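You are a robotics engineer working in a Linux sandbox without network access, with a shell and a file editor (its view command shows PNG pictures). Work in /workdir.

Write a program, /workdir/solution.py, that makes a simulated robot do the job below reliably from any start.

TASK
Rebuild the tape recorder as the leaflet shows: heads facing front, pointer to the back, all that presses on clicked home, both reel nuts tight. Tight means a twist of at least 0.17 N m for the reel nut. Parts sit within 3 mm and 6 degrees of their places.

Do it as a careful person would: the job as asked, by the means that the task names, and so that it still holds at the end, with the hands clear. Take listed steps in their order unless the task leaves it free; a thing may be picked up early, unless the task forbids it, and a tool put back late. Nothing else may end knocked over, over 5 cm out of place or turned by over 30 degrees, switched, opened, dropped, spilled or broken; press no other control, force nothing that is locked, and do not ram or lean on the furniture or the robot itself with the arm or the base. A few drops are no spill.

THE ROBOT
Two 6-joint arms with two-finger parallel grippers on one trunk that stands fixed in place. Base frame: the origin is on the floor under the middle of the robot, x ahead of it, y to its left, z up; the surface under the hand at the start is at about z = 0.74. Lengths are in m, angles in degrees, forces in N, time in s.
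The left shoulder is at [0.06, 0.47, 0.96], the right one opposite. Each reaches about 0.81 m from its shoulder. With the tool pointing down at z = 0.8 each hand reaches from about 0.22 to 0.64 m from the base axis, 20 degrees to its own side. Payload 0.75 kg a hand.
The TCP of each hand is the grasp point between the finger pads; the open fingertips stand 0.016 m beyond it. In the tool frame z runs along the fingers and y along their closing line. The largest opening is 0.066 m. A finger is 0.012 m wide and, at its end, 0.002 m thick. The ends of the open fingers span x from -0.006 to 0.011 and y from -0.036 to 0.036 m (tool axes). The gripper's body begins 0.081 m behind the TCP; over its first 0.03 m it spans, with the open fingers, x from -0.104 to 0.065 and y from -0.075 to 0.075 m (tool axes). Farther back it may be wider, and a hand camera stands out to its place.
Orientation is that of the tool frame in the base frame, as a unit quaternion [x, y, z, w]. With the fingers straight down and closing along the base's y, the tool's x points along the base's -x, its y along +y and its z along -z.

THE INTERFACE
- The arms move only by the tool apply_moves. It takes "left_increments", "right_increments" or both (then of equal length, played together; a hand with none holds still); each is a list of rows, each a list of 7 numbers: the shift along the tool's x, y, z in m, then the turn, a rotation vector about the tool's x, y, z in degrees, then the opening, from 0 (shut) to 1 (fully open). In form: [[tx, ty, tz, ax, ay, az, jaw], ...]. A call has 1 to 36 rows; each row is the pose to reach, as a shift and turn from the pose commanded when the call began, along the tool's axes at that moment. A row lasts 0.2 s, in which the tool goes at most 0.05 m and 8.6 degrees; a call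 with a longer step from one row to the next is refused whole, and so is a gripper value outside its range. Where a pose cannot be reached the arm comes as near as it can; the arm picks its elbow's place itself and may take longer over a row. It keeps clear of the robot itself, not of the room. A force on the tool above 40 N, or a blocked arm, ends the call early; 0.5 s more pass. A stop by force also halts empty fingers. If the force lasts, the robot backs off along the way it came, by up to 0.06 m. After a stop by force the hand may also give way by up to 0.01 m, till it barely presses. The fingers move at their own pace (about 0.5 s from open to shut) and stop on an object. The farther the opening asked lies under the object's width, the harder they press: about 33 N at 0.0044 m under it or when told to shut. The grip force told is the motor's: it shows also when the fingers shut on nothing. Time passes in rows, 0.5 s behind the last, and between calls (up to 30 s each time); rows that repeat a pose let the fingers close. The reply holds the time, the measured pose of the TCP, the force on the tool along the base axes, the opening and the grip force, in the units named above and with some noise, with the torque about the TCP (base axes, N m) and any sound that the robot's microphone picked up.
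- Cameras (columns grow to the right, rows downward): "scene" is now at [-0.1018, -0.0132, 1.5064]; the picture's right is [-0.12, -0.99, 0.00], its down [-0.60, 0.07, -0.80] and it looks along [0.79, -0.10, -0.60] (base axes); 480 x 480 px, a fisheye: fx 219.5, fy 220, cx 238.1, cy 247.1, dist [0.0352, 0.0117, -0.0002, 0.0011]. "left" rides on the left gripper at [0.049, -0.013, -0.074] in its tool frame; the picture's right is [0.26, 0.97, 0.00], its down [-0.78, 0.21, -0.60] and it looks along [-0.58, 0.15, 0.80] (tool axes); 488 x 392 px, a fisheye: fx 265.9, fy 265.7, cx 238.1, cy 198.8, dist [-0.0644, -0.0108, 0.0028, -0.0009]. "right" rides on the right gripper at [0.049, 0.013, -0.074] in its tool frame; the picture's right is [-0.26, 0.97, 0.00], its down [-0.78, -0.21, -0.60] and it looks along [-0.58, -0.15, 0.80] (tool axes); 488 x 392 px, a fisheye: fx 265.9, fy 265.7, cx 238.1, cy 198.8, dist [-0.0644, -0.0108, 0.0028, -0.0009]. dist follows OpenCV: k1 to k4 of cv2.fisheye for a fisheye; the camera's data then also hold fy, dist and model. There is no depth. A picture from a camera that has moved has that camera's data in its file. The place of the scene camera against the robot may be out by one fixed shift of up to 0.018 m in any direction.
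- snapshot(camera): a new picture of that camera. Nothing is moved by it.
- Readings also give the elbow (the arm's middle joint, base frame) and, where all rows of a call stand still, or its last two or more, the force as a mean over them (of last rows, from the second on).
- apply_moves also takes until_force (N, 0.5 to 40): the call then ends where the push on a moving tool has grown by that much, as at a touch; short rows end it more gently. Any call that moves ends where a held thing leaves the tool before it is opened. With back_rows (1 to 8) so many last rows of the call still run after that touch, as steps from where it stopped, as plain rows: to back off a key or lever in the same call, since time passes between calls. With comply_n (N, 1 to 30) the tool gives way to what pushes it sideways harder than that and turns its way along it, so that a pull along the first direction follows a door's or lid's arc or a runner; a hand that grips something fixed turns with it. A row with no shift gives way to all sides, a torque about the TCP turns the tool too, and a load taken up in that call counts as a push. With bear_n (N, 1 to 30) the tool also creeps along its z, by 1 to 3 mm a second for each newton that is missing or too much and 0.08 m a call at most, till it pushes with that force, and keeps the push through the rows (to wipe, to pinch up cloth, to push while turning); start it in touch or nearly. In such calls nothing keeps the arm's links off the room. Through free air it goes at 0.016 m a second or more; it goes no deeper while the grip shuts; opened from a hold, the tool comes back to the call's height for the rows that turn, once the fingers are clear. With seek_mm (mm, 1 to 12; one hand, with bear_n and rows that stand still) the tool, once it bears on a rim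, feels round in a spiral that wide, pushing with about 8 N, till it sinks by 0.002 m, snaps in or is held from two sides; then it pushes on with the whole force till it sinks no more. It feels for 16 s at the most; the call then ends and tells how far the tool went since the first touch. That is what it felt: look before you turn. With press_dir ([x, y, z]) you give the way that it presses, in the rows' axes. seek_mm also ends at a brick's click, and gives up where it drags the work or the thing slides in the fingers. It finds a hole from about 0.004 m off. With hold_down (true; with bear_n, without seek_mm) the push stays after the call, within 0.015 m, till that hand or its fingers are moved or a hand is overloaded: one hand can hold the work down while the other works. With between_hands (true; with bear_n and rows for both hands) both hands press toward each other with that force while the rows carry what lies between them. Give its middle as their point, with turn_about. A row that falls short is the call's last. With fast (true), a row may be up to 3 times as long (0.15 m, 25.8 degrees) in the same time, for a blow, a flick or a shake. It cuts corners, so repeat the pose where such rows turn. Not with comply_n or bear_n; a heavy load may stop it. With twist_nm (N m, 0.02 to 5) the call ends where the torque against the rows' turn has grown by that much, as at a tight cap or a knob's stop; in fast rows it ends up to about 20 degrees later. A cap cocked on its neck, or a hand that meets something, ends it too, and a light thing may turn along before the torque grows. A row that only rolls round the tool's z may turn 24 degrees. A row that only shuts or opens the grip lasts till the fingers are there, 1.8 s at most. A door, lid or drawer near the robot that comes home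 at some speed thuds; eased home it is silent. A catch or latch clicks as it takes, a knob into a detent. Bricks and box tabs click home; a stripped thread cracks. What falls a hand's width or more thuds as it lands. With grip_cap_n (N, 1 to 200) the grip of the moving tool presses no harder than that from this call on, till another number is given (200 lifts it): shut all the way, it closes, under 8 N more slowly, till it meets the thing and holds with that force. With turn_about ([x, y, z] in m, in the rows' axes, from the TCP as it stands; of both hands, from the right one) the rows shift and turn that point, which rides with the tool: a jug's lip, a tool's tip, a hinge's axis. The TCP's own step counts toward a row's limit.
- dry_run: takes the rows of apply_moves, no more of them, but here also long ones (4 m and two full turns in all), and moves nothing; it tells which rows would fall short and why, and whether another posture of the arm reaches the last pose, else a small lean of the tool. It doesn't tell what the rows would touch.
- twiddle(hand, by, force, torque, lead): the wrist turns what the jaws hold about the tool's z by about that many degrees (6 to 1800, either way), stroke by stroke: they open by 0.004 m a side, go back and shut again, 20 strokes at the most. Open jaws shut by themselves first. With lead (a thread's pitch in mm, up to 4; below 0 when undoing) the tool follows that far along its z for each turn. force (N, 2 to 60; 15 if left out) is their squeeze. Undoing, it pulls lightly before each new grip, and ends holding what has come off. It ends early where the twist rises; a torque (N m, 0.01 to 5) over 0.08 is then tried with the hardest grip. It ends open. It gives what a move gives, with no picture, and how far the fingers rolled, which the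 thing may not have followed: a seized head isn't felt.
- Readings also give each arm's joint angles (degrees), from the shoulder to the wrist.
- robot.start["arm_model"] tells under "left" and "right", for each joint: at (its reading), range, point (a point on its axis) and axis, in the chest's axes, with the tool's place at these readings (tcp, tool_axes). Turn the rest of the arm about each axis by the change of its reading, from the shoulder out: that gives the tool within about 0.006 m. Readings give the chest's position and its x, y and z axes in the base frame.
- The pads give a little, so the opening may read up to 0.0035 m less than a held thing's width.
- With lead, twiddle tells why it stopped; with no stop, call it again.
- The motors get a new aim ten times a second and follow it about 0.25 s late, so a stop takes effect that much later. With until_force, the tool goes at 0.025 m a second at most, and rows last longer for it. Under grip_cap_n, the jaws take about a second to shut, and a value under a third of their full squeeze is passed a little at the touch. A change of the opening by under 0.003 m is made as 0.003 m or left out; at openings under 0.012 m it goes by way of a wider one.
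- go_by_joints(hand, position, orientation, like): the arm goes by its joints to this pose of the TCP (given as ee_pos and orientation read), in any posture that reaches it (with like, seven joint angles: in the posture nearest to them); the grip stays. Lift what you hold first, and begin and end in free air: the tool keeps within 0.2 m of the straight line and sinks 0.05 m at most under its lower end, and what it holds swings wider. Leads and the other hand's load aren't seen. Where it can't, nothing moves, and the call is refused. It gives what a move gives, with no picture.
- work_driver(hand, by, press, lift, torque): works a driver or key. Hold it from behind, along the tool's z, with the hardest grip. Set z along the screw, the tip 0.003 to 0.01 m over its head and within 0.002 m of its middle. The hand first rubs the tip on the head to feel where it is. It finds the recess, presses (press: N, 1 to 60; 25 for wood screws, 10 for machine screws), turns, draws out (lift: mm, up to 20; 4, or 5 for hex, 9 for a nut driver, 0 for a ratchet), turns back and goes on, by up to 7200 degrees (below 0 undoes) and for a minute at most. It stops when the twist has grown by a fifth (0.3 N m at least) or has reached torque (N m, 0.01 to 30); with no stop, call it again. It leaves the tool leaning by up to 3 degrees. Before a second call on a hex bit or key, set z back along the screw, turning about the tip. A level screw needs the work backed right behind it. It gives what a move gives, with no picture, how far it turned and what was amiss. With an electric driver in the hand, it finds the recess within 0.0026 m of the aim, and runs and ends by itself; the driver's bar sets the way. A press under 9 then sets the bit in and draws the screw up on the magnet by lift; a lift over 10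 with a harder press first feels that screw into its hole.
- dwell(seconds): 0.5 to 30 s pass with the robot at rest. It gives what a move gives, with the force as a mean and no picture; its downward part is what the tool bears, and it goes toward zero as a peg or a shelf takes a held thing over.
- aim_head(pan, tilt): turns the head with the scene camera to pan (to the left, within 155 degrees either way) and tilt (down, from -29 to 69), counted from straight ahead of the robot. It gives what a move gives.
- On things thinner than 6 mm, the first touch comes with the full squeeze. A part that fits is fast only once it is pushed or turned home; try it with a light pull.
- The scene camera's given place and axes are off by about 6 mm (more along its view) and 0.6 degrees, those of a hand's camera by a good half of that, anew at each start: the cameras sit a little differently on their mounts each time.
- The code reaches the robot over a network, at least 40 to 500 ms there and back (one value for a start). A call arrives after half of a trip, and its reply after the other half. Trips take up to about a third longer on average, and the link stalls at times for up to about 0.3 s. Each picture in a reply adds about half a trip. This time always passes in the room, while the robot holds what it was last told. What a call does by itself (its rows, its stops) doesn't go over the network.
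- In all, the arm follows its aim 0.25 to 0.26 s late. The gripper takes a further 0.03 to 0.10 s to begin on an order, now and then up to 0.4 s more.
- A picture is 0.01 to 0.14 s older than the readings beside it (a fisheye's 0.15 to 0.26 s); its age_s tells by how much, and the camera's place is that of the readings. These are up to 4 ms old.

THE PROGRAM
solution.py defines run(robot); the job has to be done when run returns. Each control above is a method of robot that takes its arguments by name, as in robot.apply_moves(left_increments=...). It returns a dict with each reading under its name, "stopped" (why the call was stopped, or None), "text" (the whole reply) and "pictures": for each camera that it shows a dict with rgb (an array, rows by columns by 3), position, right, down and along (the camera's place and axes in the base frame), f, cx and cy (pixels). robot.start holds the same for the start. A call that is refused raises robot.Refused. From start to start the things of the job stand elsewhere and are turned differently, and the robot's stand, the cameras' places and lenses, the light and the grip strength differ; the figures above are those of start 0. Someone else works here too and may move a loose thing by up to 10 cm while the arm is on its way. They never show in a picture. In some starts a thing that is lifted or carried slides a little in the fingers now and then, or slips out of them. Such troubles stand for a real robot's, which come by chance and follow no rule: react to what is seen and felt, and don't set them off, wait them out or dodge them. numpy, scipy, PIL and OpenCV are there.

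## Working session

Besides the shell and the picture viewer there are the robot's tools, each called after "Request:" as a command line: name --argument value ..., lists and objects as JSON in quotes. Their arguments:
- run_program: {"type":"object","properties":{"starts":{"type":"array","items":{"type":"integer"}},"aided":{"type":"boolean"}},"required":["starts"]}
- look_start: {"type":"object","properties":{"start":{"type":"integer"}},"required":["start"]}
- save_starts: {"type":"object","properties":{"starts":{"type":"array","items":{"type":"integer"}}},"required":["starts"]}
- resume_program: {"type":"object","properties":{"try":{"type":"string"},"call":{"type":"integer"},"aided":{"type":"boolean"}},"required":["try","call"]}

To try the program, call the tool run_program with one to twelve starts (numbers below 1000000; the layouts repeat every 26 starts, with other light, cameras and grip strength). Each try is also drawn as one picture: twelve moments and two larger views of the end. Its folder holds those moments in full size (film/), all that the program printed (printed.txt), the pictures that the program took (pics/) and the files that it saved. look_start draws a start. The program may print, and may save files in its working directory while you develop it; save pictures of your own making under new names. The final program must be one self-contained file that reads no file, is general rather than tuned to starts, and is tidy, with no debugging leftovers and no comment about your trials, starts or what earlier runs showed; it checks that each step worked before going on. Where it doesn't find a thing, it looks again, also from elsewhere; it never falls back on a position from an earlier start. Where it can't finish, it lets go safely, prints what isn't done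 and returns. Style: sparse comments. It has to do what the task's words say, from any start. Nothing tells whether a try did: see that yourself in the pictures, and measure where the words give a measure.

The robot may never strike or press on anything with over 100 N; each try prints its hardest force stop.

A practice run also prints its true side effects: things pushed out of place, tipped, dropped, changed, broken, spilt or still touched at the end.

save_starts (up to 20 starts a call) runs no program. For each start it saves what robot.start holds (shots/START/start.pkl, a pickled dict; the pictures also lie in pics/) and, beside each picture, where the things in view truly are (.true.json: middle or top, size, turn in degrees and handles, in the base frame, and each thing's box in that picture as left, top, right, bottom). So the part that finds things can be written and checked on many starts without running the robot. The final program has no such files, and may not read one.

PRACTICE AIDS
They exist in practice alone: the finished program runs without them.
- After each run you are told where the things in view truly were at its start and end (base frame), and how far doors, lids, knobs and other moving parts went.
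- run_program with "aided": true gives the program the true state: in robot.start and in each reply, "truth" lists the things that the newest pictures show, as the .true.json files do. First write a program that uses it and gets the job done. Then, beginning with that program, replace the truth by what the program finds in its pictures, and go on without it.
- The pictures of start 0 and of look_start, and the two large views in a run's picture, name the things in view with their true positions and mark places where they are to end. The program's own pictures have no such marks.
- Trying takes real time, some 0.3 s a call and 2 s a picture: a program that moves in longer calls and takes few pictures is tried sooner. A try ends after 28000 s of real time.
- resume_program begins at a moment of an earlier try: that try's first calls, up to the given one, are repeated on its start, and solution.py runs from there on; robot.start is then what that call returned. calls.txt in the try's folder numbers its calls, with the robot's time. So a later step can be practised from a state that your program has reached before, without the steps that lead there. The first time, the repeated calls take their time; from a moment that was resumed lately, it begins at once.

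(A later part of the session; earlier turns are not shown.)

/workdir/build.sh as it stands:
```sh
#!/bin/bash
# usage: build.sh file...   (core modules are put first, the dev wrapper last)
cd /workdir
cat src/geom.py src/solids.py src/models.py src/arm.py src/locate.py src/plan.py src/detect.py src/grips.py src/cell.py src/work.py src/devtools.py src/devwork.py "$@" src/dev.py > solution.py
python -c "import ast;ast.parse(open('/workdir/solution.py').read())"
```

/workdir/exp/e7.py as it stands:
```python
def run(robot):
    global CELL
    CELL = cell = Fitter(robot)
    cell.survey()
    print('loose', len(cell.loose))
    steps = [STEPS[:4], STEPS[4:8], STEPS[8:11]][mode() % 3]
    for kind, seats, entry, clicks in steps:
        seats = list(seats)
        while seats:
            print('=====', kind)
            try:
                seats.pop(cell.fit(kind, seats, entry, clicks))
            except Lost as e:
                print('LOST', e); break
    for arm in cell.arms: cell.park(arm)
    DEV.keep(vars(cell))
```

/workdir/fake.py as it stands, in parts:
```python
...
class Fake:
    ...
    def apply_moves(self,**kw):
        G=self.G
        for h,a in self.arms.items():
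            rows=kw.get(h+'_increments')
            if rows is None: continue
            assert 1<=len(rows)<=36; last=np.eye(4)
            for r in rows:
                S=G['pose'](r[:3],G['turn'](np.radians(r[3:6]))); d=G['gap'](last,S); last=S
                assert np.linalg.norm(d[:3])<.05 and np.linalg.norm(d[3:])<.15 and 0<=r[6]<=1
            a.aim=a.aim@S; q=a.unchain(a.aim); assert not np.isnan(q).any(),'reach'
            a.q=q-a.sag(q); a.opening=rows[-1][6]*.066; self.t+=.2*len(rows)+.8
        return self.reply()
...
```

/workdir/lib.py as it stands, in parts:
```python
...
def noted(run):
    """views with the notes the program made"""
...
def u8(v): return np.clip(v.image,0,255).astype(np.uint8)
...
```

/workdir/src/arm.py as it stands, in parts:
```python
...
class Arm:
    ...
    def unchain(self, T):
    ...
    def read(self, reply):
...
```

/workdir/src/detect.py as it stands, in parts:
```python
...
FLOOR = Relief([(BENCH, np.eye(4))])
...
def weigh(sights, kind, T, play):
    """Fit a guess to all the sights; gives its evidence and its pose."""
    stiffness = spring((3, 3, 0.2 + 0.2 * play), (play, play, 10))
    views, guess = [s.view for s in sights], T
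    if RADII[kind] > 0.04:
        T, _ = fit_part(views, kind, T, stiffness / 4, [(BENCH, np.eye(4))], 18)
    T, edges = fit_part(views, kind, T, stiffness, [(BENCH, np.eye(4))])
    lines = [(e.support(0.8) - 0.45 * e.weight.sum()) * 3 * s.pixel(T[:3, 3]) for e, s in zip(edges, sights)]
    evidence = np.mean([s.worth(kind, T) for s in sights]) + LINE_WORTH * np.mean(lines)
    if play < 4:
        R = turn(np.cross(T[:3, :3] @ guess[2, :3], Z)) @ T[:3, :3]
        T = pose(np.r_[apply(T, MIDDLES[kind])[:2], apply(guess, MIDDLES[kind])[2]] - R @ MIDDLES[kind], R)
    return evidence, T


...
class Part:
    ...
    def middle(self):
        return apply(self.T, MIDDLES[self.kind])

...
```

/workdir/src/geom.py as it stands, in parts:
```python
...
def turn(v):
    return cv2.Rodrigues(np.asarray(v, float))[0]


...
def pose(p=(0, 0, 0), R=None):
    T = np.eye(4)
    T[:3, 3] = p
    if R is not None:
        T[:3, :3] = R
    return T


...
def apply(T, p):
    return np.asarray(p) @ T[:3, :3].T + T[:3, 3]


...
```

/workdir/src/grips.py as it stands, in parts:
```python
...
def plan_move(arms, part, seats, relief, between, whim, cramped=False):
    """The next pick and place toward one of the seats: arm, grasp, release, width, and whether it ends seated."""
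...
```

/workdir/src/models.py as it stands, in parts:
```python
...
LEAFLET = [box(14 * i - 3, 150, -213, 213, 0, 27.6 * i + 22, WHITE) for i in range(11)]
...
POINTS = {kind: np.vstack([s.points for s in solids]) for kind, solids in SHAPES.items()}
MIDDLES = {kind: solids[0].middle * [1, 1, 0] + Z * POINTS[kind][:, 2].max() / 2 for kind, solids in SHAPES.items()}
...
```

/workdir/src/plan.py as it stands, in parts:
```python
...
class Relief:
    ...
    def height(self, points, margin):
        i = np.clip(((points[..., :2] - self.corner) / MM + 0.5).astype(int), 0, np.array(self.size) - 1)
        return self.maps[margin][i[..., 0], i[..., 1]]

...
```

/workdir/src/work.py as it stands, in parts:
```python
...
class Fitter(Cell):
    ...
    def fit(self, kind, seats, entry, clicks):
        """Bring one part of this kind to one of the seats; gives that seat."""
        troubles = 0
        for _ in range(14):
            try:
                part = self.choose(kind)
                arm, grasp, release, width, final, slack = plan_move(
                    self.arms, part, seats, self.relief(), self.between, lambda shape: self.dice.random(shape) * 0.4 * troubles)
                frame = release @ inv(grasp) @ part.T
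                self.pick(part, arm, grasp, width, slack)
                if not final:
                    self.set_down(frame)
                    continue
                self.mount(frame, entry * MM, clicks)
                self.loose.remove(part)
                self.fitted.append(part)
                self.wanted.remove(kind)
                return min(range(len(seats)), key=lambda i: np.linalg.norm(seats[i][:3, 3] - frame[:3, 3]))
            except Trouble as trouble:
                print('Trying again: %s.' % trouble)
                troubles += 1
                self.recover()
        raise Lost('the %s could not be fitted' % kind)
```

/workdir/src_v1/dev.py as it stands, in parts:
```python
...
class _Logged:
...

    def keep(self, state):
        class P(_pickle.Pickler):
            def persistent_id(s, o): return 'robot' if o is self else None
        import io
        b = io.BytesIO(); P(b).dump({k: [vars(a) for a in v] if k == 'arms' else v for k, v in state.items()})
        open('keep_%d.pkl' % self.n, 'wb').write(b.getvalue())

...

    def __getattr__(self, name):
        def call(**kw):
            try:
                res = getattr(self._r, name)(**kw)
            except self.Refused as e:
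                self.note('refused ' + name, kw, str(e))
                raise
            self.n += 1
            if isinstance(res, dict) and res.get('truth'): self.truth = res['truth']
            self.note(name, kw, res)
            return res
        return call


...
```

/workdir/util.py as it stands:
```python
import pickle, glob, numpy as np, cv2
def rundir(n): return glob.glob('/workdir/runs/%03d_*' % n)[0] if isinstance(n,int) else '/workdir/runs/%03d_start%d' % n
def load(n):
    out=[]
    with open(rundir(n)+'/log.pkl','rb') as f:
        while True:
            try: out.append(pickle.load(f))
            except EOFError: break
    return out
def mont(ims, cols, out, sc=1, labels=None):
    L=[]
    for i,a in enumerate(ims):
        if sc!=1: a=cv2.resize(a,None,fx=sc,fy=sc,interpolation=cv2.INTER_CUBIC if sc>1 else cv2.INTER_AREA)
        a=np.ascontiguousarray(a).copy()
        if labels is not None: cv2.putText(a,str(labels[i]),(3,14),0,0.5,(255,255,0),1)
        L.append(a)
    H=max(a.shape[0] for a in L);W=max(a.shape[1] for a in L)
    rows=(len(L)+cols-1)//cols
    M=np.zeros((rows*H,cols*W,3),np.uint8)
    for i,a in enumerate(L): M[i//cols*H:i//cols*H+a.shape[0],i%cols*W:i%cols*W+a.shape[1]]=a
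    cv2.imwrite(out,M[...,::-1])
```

```bash
cd /workdir; python - <<'E'
s=open('fake.py').read()
s=s.replace("""            a.aim=a.aim@S; q=a.unchain(a.aim); assert not np.isnan(q).any(),'reach'
            a.q=q-a.sag(q); a.opening""","""                q=a.unchain(a.aim@S); assert not np.isnan(q).any(),'reach'
                sag=a.sag(q); slack=np.array([0.25, 0.2 - 0.35 * np.degrees(sag[1]), 0.4, 0.12, 0.08, 0.28])*np.pi/180
                a.q=np.clip(a.q,q-sag-slack,q-sag+slack)
            a.aim=a.aim@S; a.opening""")
open('fake.py','w').write(s)
E
grep -h -c MOUNTED /tmp/fk_start0/out.txt /tmp/fk_start26/out.txt; grep -h "Trying\|LOST\|Error" /tmp/fk_start0/out.txt /tmp/fk_start26/out.txt | sort | uniq -c; grep -c "push 25" /tmp/fk_start0/out.txt; grep -c seek /tmp/fk_start0/out.txt /tmp/fk_start26/out.txt; (for s in 1 52; do OMP_NUM_THREADS=1 timeout 100 python -u fake2.py $s > /tmp/f$s.txt 2>&1 & done; wait); cat /tmp/f1.txt /tmp/f52.txt;  grep -v "travel miss\| look " /tmp/fk_start52/out.txt | tail -50| cut -c1-200
```

```text
1
1
      1 LOST the black head could not be fitted
      1 LOST the cap could not be fitted
      1 LOST the guide roller could not be fitted
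      1 LOST the pinch roller could not be fitted
      1 LOST the red head is nowhere to be seen
     12 Trying again: no hand can take the black head to its place.
     14 Trying again: no hand can take the cap to its place.
      1 Trying again: the black head is not on its seat.
      2 Trying again: the cap is not on its seat.
      1 Trying again: the cover is not on its seat.
      6 Trying again: the fingers did not get round the cap.
     11 Trying again: the fingers did not get round the guide roller.
      4 Trying again: the fingers did not get round the knob.
     10 Trying again: the fingers did not get round the pinch roller.
      3 Trying again: the guide roller is not on its seat.
      2 Trying again: the pinch roller is not on its seat.
      2 Trying again: the pinch roller is not where it was.
      1 Trying again: the red head is not on its seat.
0
/tmp/fk_start0/out.txt:0
/tmp/fk_start26/out.txt:0
Traceback (most recent call last):
  File "<string>", line 1903, in run
  File "<string>", line 1842, in run
  File "<string>", line 1867, in keep
_pickle.PicklingError: Can't pickle <class 'Solid'>: attribute lookup Solid on builtins failed

real 77 cpu 76 calls 131
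sim t 251.20000000000007
===== platform
      found 17692 lead 1.00 platform at [126.9 200.5   3.5] yaw 1 tilt 3 TRUE off [-0.4  1.5  2.2] yaw 85 tilt 0
      found 2080 lead 1.73 platform at [276.4 192.4  -5.4] yaw 179 tilt 180 TRUE off [-149.9    9.6   11.1] yaw 85 tilt 0
      found 1320 lead 0.30 pinch roller at [225.5 169.8   1.5] yaw 21 tilt 89 TRUE off [-316.  -428.8    5.2] yaw 77 tilt 0
   plan platform cost 0.1 left SEAT w 52 [127 200   4] hd -58 lean +3 -> [52 68 75] hd -30 lean +0 
      sighted 0.92 [ 0.5 -0.4 -0.6 -0.5 -0.3  0. ] platform at [127.3 200.1   2.9] yaw 1 tilt 4 TRUE off [-0.8  1.9  2.8] yaw 85 tilt 0
67 t136 l at the grasp [ 0.   0.1 -0. ] F [0. 0. 0.] open 63.2 
68 t137 l shut F [0. 0. 0.] open 51.5 
      refit 0.82 [ 0.2 -0.2 -0.4 -0.   0.6 -0. ] / 0.72 [ 0.3 -0.3 -0.5 -0.1  0.6  0.1]
      refit 0.83 [ 0.1 -0.  -0.1  0.   0.2 -0.1] / 0.73 [ 0.2 -0.1 -0.2 -0.2 -0.5  0.1]
      over platform at [ 52.   67.9 121.7] yaw 29 tilt 0 TRUE off [  74.5  134.1 -116. ] yaw 85 tilt 0
75 t148 l peck platform aim [0. 0.] landed [-0.1 -0.2 -5.5] F [0. 0. 0.] open 51.5 
76 t150 l down [-0.1 -0.2 -1. ] F [0. 0. 0.] open 51.5 
78 t152 l let go F [0. 0. 0.] open 58.5 
      sighted 0.86 [-0.1 -0.2 -0.7  0.1 -0.2 -0. ] platform at [52.1 67.8 74.3] yaw 29 tilt 0 TRUE off [ 74.4 134.2 -68.6] yaw 85 tilt 0
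82 t156 l MOUNTED platform clicked True F [0. 0. 0.] open 66.0 
===== red reel
      found 34783 lead 1.00 red reel at [ 65.4 318.1  14.9] yaw 100 tilt 0 TRUE off [ 0.1 -0.1 -1.2] yaw -20 tilt 0
   plan red reel cost 0.3 left SEAT w 56 [ 68 317  16] hd -20 lean +0 -> [54 67 87] hd -30 lean +0 
      sighted 0.96 [ 0.1  0.  -0.  -0.   0.  -0. ] red reel at [ 65.5 318.1  14.9] yaw 100 tilt 0 TRUE off [ 0.  -0.1 -1.2] yaw -20 tilt 0
90 t174 l at the grasp [ 0.  -0.1  0. ] F [0. 0. 0.] open 66.0 
91 t175 l shut F [0. 0. 0.] open 55.3 
      refit 0.94 [-0.   0.1  0.2  0.2  0.1 -0. ] / 0.82 [-0.   0.1  0.2  0.2  0.1 -0. ]
      refit 0.91 [-0.   0.   0.  -0.1 -0.1 -0. ] / 0.79 [-0.   0.   0.  -0.1 -0.1 -0. ]
      over red reel at [ 52.2  67.8 120.5] yaw 90 tilt 0 TRUE off [  13.3  250.2 -106.8] yaw -20 tilt 0
98 t186 l peck red reel aim [0. 0.] landed [-0.  -0.1 -5.5] F [0. 0. 0.] open 55.3 
99 t188 l down [-0.  -0.2 -1. ] F [0. 0. 0.] open 55.3 
101 t190 l let go F [0. 0. 0.] open 62.3 
      sighted 0.95 [ 0.  -0.1 -0.9  0.1  0.2 -0.1] red reel at [52.2 67.8 85.4] yaw 90 tilt 0 TRUE off [ 13.3 250.2 -71.7] yaw -20 tilt 0
105 t194 l MOUNTED red reel clicked False F [0. 0. 0.] open 66.0 
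===== silver reel
      found 31119 lead 1.00 silver reel at [  65.8 -318.4   14.9] yaw 20 tilt 0 TRUE off [ 0.7  0.4 -1.2] yaw 20 tilt 0
      found 489 lead 0.29 guide roller at [ 262.1 -226.9   -1.8] yaw -84 tilt 90 TRUE off [-360.6 -128.1    8.5] yaw -97 tilt 0
   plan silver reel cost 2.4 right SEAT w 44 [  64 -317   16] hd 140 lean -34 -> [ 51 -70  87] hd -120 lean -35 
      sighted 0.73 [ 0.1  0.   0.   0.  -0.   0.1] silver reel at [  65.9 -318.4   14.9] yaw 20 tilt 0 TRUE off [ 0.6  0.4 -1.2] yaw 20 tilt 0
114 t217 r at the grasp [-0.1 -0.  -0.1] F [ 0. -1.  0.] open 54.8 
115 t218 r shut F [ 0. -1.  0.] open 43.1 
      refit 0.68 [ 0.1 -0.  -0.1  0.3  0.   0.2] / 0.56 [ 0.1 -0.  -0.1  0.4  0.   0.3]
      refit 0.66 [-0.3 -0.1  0.4  0.  -0.1  0.1] / 0.54 [-0.3 -0.1  0.4  0.  -0.1  0.1]
      over silver reel at [ 52.3 -67.8 120. ] yaw 120 tilt 0 TRUE off [  14.2 -250.2 -106.3] yaw 20 tilt 0
123 t236 r peck silver reel aim [0. 0.] landed [-0.   0.  -5.5] F [ 0. -1.  0.] open 43.1 
124 t238 r down [-0.  0. -1.] F [ 0. -1.  0.] open 43.1 
126 t240 r let go F [ 0. -1.  0.] open 50.1 
      sighted 0.67 [-0.  -0.  -1.  -0.1 -0.2  0.1] silver reel at [ 52.1 -68.   85.4] yaw 120 tilt 0 TRUE off [  14.4 -250.   -71.7] yaw 20 tilt 0
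130 t244 r MOUNTED silver reel clicked False F [ 0. -1.  0.] open 66.0 
Traceback (most recent call last):
  File "<string>", line 1903, in run
  File "<string>", line 1842, in run
  File "<string>", line 1867, in keep
_pickle.PicklingError: Can't pickle <class 'Solid'>: attribute lookup Solid on builtins failed
```

```bash
cd /workdir; python - <<'E'
def sub(path, old, new):
    s=open(path).read(); assert s.count(old)==1,(path,old,s.count(old)); open(path,'w').write(s.replace(old,new))
sub('src/detect.py',"""    if play < 4:
        R = turn(np.cross(T[:3, :3] @ guess[2, :3], Z)) @ T[:3, :3]
        T = pose(np.r_[apply(T, MIDDLES[kind])[:2], apply(guess, MIDDLES[kind])[2]] - R @ MIDDLES[kind], R)
    return evidence, T
""","""    middle, R = apply(T, MIDDLES[kind]), T[:3, :3]
    if play < 4:
        R, middle[2] = turn(np.cross(R @ guess[2, :3], Z)) @ R, apply(guess, MIDDLES[kind])[2]
    elif play > 6:
        R = turn(np.cross(R[:, 2], Z)) @ R if R[2, 2] > 0.997 else R
        under = (POINTS[kind] - MIDDLES[kind]) * np.linspace([0, 0, 1], 1, 12)[:, None] @ R.T + middle
        middle[2] += (FLOOR.height(under, 0).clip(max=0) - under[..., 2]).max()
    return evidence, pose(middle - R @ MIDDLES[kind], R)
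""")
s=open('src/dev.py').read()
a=s.index('    def keep(self'); b=s.index('    def __getattr__')
s=s[:a]+'''    def keep(self, cell):
        st = {k: v for k, v in vars(cell).items() if k not in ('arms', 'loose', 'fitted', 'backdrop', 'hold')}
        st['arms'] = [{k: v for k, v in vars(a).items() if k != 'robot'} for a in cell.arms]
        st['parts'] = [[vars(p) for p in l] for l in (cell.loose, cell.fitted)]
        st['leaflet'] = cell.backdrop[0][1]
        _pickle.dump(st, open('keep_%d.pkl' % self.n, 'wb'))

    def back(self, path):
        st = _pickle.load(open(path, 'rb'))
        def make(cls, d):
            o = cls.__new__(cls); vars(o).update(d); return o
        arms = [make(Arm, dict(d, robot=self)) for d in st.pop('arms')]
        loose, fitted = [[make(Part, d) for d in l] for l in st.pop('parts')]
        return make(Fitter, dict(st, arms=arms, loose=loose, fitted=fitted, hold=None, backdrop=[(LEAFLET, st['leaflet'])]))

'''+s[b:]
open('src/dev.py','w').write(s)
sub('exp/e7.py','DEV.keep(vars(cell))','DEV.keep(cell)')
sub('exp/e7.py',"            print('=====', kind)\n","            print('=====', kind); DEV.keep(cell)\n")
sub('src/work.py',"""                arm, grasp, release, width, final, slack = plan_move(""","""                arm, grasp, release, width, final, slack = plan_move(""")
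E
./build.sh exp/e7.py; OMP_NUM_THREADS=1 timeout 100 python -u fake2.py 55; grep -v "travel miss\| look " /tmp/fk_start55/out.txt | grep "platform\|Try" | head -20| cut -c1-200
```

```text
real 66 cpu 66 calls 151
sim t 287.80000000000007
      found 12987 lead 1.31 platform at [ 74.9 205.5   6.2] yaw -1 tilt 0 TRUE off [ 0.6 -1.5 -0.5] yaw 0 tilt 0
      found 14620 lead 1.00 platform at [ 156.9 -205.9    3. ] yaw -1 tilt 12 TRUE off [ 0.6  0.9 -1.3] yaw -91 tilt 15
===== platform
      found 18544 lead 1.00 platform at [ 75.2 205.7   6.2] yaw 2 tilt 0 TRUE off [ 0.3 -1.7 -0.5] yaw 0 tilt 0
   plan platform cost 1.5 left SEAT w 52 [ 75 206   6] hd 111 lean -29 -> [52 68 75] hd 119 lean -29 
      sighted 0.97 [-0.2 -0.  -0.  -0.   0.   0. ] platform at [ 74.9 205.6   6.2] yaw 2 tilt 0 TRUE off [ 0.6 -1.6 -0.5] yaw 0 tilt 0
      over platform at [ 52.3  67.6 121.3] yaw 11 tilt 0 TRUE off [  23.2  136.4 -115.6] yaw 0 tilt 0
52 t107 l peck platform aim [0. 0.] landed [-0.2 -0.2 -5.5] F [0. 0. 0.] open 51.5 
      sighted 0.00 [ 0.5  0.7 -0.  -0.   0.  -0. ] platform at [52.7 68.7 75. ] yaw 10 tilt 0 TRUE off [ 22.8 135.3 -69.3] yaw 0 tilt 0
Trying again: the platform is not on its seat.
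      found 18619 lead 1.00 platform at [ 157.2 -205.6    3.6] yaw 0 tilt 12 TRUE off [ 0.3  0.6 -1.9] yaw -91 tilt 15
      found 3836 lead 1.00 platform at [ 280.  -198.4   -5.4] yaw -179 tilt 180 TRUE off [-122.5   -6.6    7.1] yaw -91 tilt 15
   plan platform cost 3.4 right SEAT w 52 [ 157 -206    4] hd -150 lean -27 -> [ 52 -68  75] hd -105 lean -35 
      sighted 0.95 [-0.1  0.5 -2.5 -0.5  0.3  0. ] platform at [ 157.1 -205.1    1.1] yaw 0 tilt 12 TRUE off [0.4 0.1 0.6] yaw -91 tilt 15
      over platform at [ 52.3 -68.  122.1] yaw 44 tilt 0 TRUE off [ 105.2 -137.  -120.4] yaw -91 tilt 15
84 t163 r peck platform aim [0. 0.] landed [ 0.5 -0.6 -5.5] F [-1.  1.  1.] open 51.5 
      sighted 0.96 [ 0.3 -0.4 -0.8  0.1  0.   0. ] platform at [ 52.5 -68.4  74.2] yaw 44 tilt 0 TRUE off [ 105.  -136.6  -72.5] yaw -91 tilt 15
91 t171 r MOUNTED platform clicked True F [-1.  1.  1.] open 66.0 
===== platform
Trying again: no hand can take the platform to its place.
```

```bash
cd /workdir; grep -n -B14 -A12 "sighted 0.00" /tmp/fk_start55/out.txt | cut -c1-200; python - <<'E'
from lib import *
import util
util.rundir=lambda n:'/tmp/fk_start55'
V=[v for v in noted(1) if 46<=v.n<=60]
mont([u8(v)[::-1,::-1] for v in V],3,'/workdir/v/a.png',labels=[v.n for v in V])
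E
```

```text
64-45 t96 l shut F [0. 0. 0.] open 51.5 
65-48 look l sup 0.84 corr [-0.   0.1  0.1  0.   0.  -0. ]
66-      refit 0.97 [-0.  -0.2  0.1 -0.1 -0.1 -0.2] / 0.85 [-0.1 -0.2  0.1  0.  -0.1 -0.8]
67-49 t103 l travel miss [ 0.  0.  0.  0. -0.  0.] F [0. 0. 0.] open 51.5 
68-50 look l sup 0.94 corr [-0.  -0.3 -0.1 -0.1 -0.   0.1]
69-      refit 0.98 [ 0.  -0.  -0.  -0.  -0.  -0.1] / 0.85 [-0.  -0.  -0.   0.1 -0.1 -0.5]
70-      over platform at [ 52.3  67.6 121.3] yaw 11 tilt 0 TRUE off [  23.2  136.4 -115.6] yaw 0 tilt 0
71-52 t107 l peck platform aim [0. 0.] landed [-0.2 -0.2 -5.5] F [0. 0. 0.] open 51.5 
72-53 t109 l down [-0.1 -0.2 -1. ] F [0. 0. 0.] open 51.5 
73-54 t111 l push 8 [ -3.9   4.3 -14.1] F [0. 0. 0.] open 51.5 
74-55 t112 l push 13 [ -6.8   7.5 -22.2] F [0. 0. 0.] open 51.5 
75-56 t114 l push 18 [-12.3  12.8 -40.5] F [0. 0. 0.] open 51.5 
76-58 t116 l let go F [0. 0. 0.] open 58.5 
77-62 look l sup 0.93 corr [-0.1 -0.1  0.   0.  -0.  -0. ]
78:      sighted 0.00 [ 0.5  0.7 -0.  -0.   0.  -0. ] platform at [52.7 68.7 75. ] yaw 10 tilt 0 TRUE off [ 22.8 135.3 -69.3] yaw 0 tilt 0
79-Trying again: the platform is not on its seat.
80-64 t124 l travel miss [ 0.2 -0.1  0.6 -0.  -0.1 -0. ] F [0. 0. 0.] open 66.0 
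81-65 look l sup 0.92 corr [ 0.4  0.  -0.1 -0.   0.1 -0. ]
82-67 t136 r travel miss [ 0.  -0.  -0.1 -0.   0.   0. ] F [-1.  1.  1.] open 66.0 
83-68 look r sup 0.94 corr [-0.7  0.2  0.4  0.1 -0.1 -0.1]
84-69 t140 r travel miss [-0.  0. -0.  0.  0.  0.] F [-1.  1.  1.] open 66.0 
85-70 look r sup 0.96 corr [-0.  -0.3 -0.5 -0.   0.  -0. ]
86-71 t143 r travel miss [-0.1  0.  -0.1  0.   0.   0. ] F [-1.  1.  1.] open 66.0 
87-72 look r sup 0.95 corr [ 0.   0.2  0.1 -0.  -0.   0. ]
88-      found 18619 lead 1.00 platform at [ 157.2 -205.6    3.6] yaw 0 tilt 12 TRUE off [ 0.3  0.6 -1.9] yaw -91 tilt 15
89-      found 3836 lead 1.00 platform at [ 280.  -198.4   -5.4] yaw -179 tilt 180 TRUE off [-122.5   -6.6    7.1] yaw -91 tilt 15
90-      found 823 lead 0.42 pinch roller at [ 256.  -170.5    1.5] yaw 0 tilt 90 TRUE off [-256.5  -52.5    5.2] yaw -22 tilt 0
```

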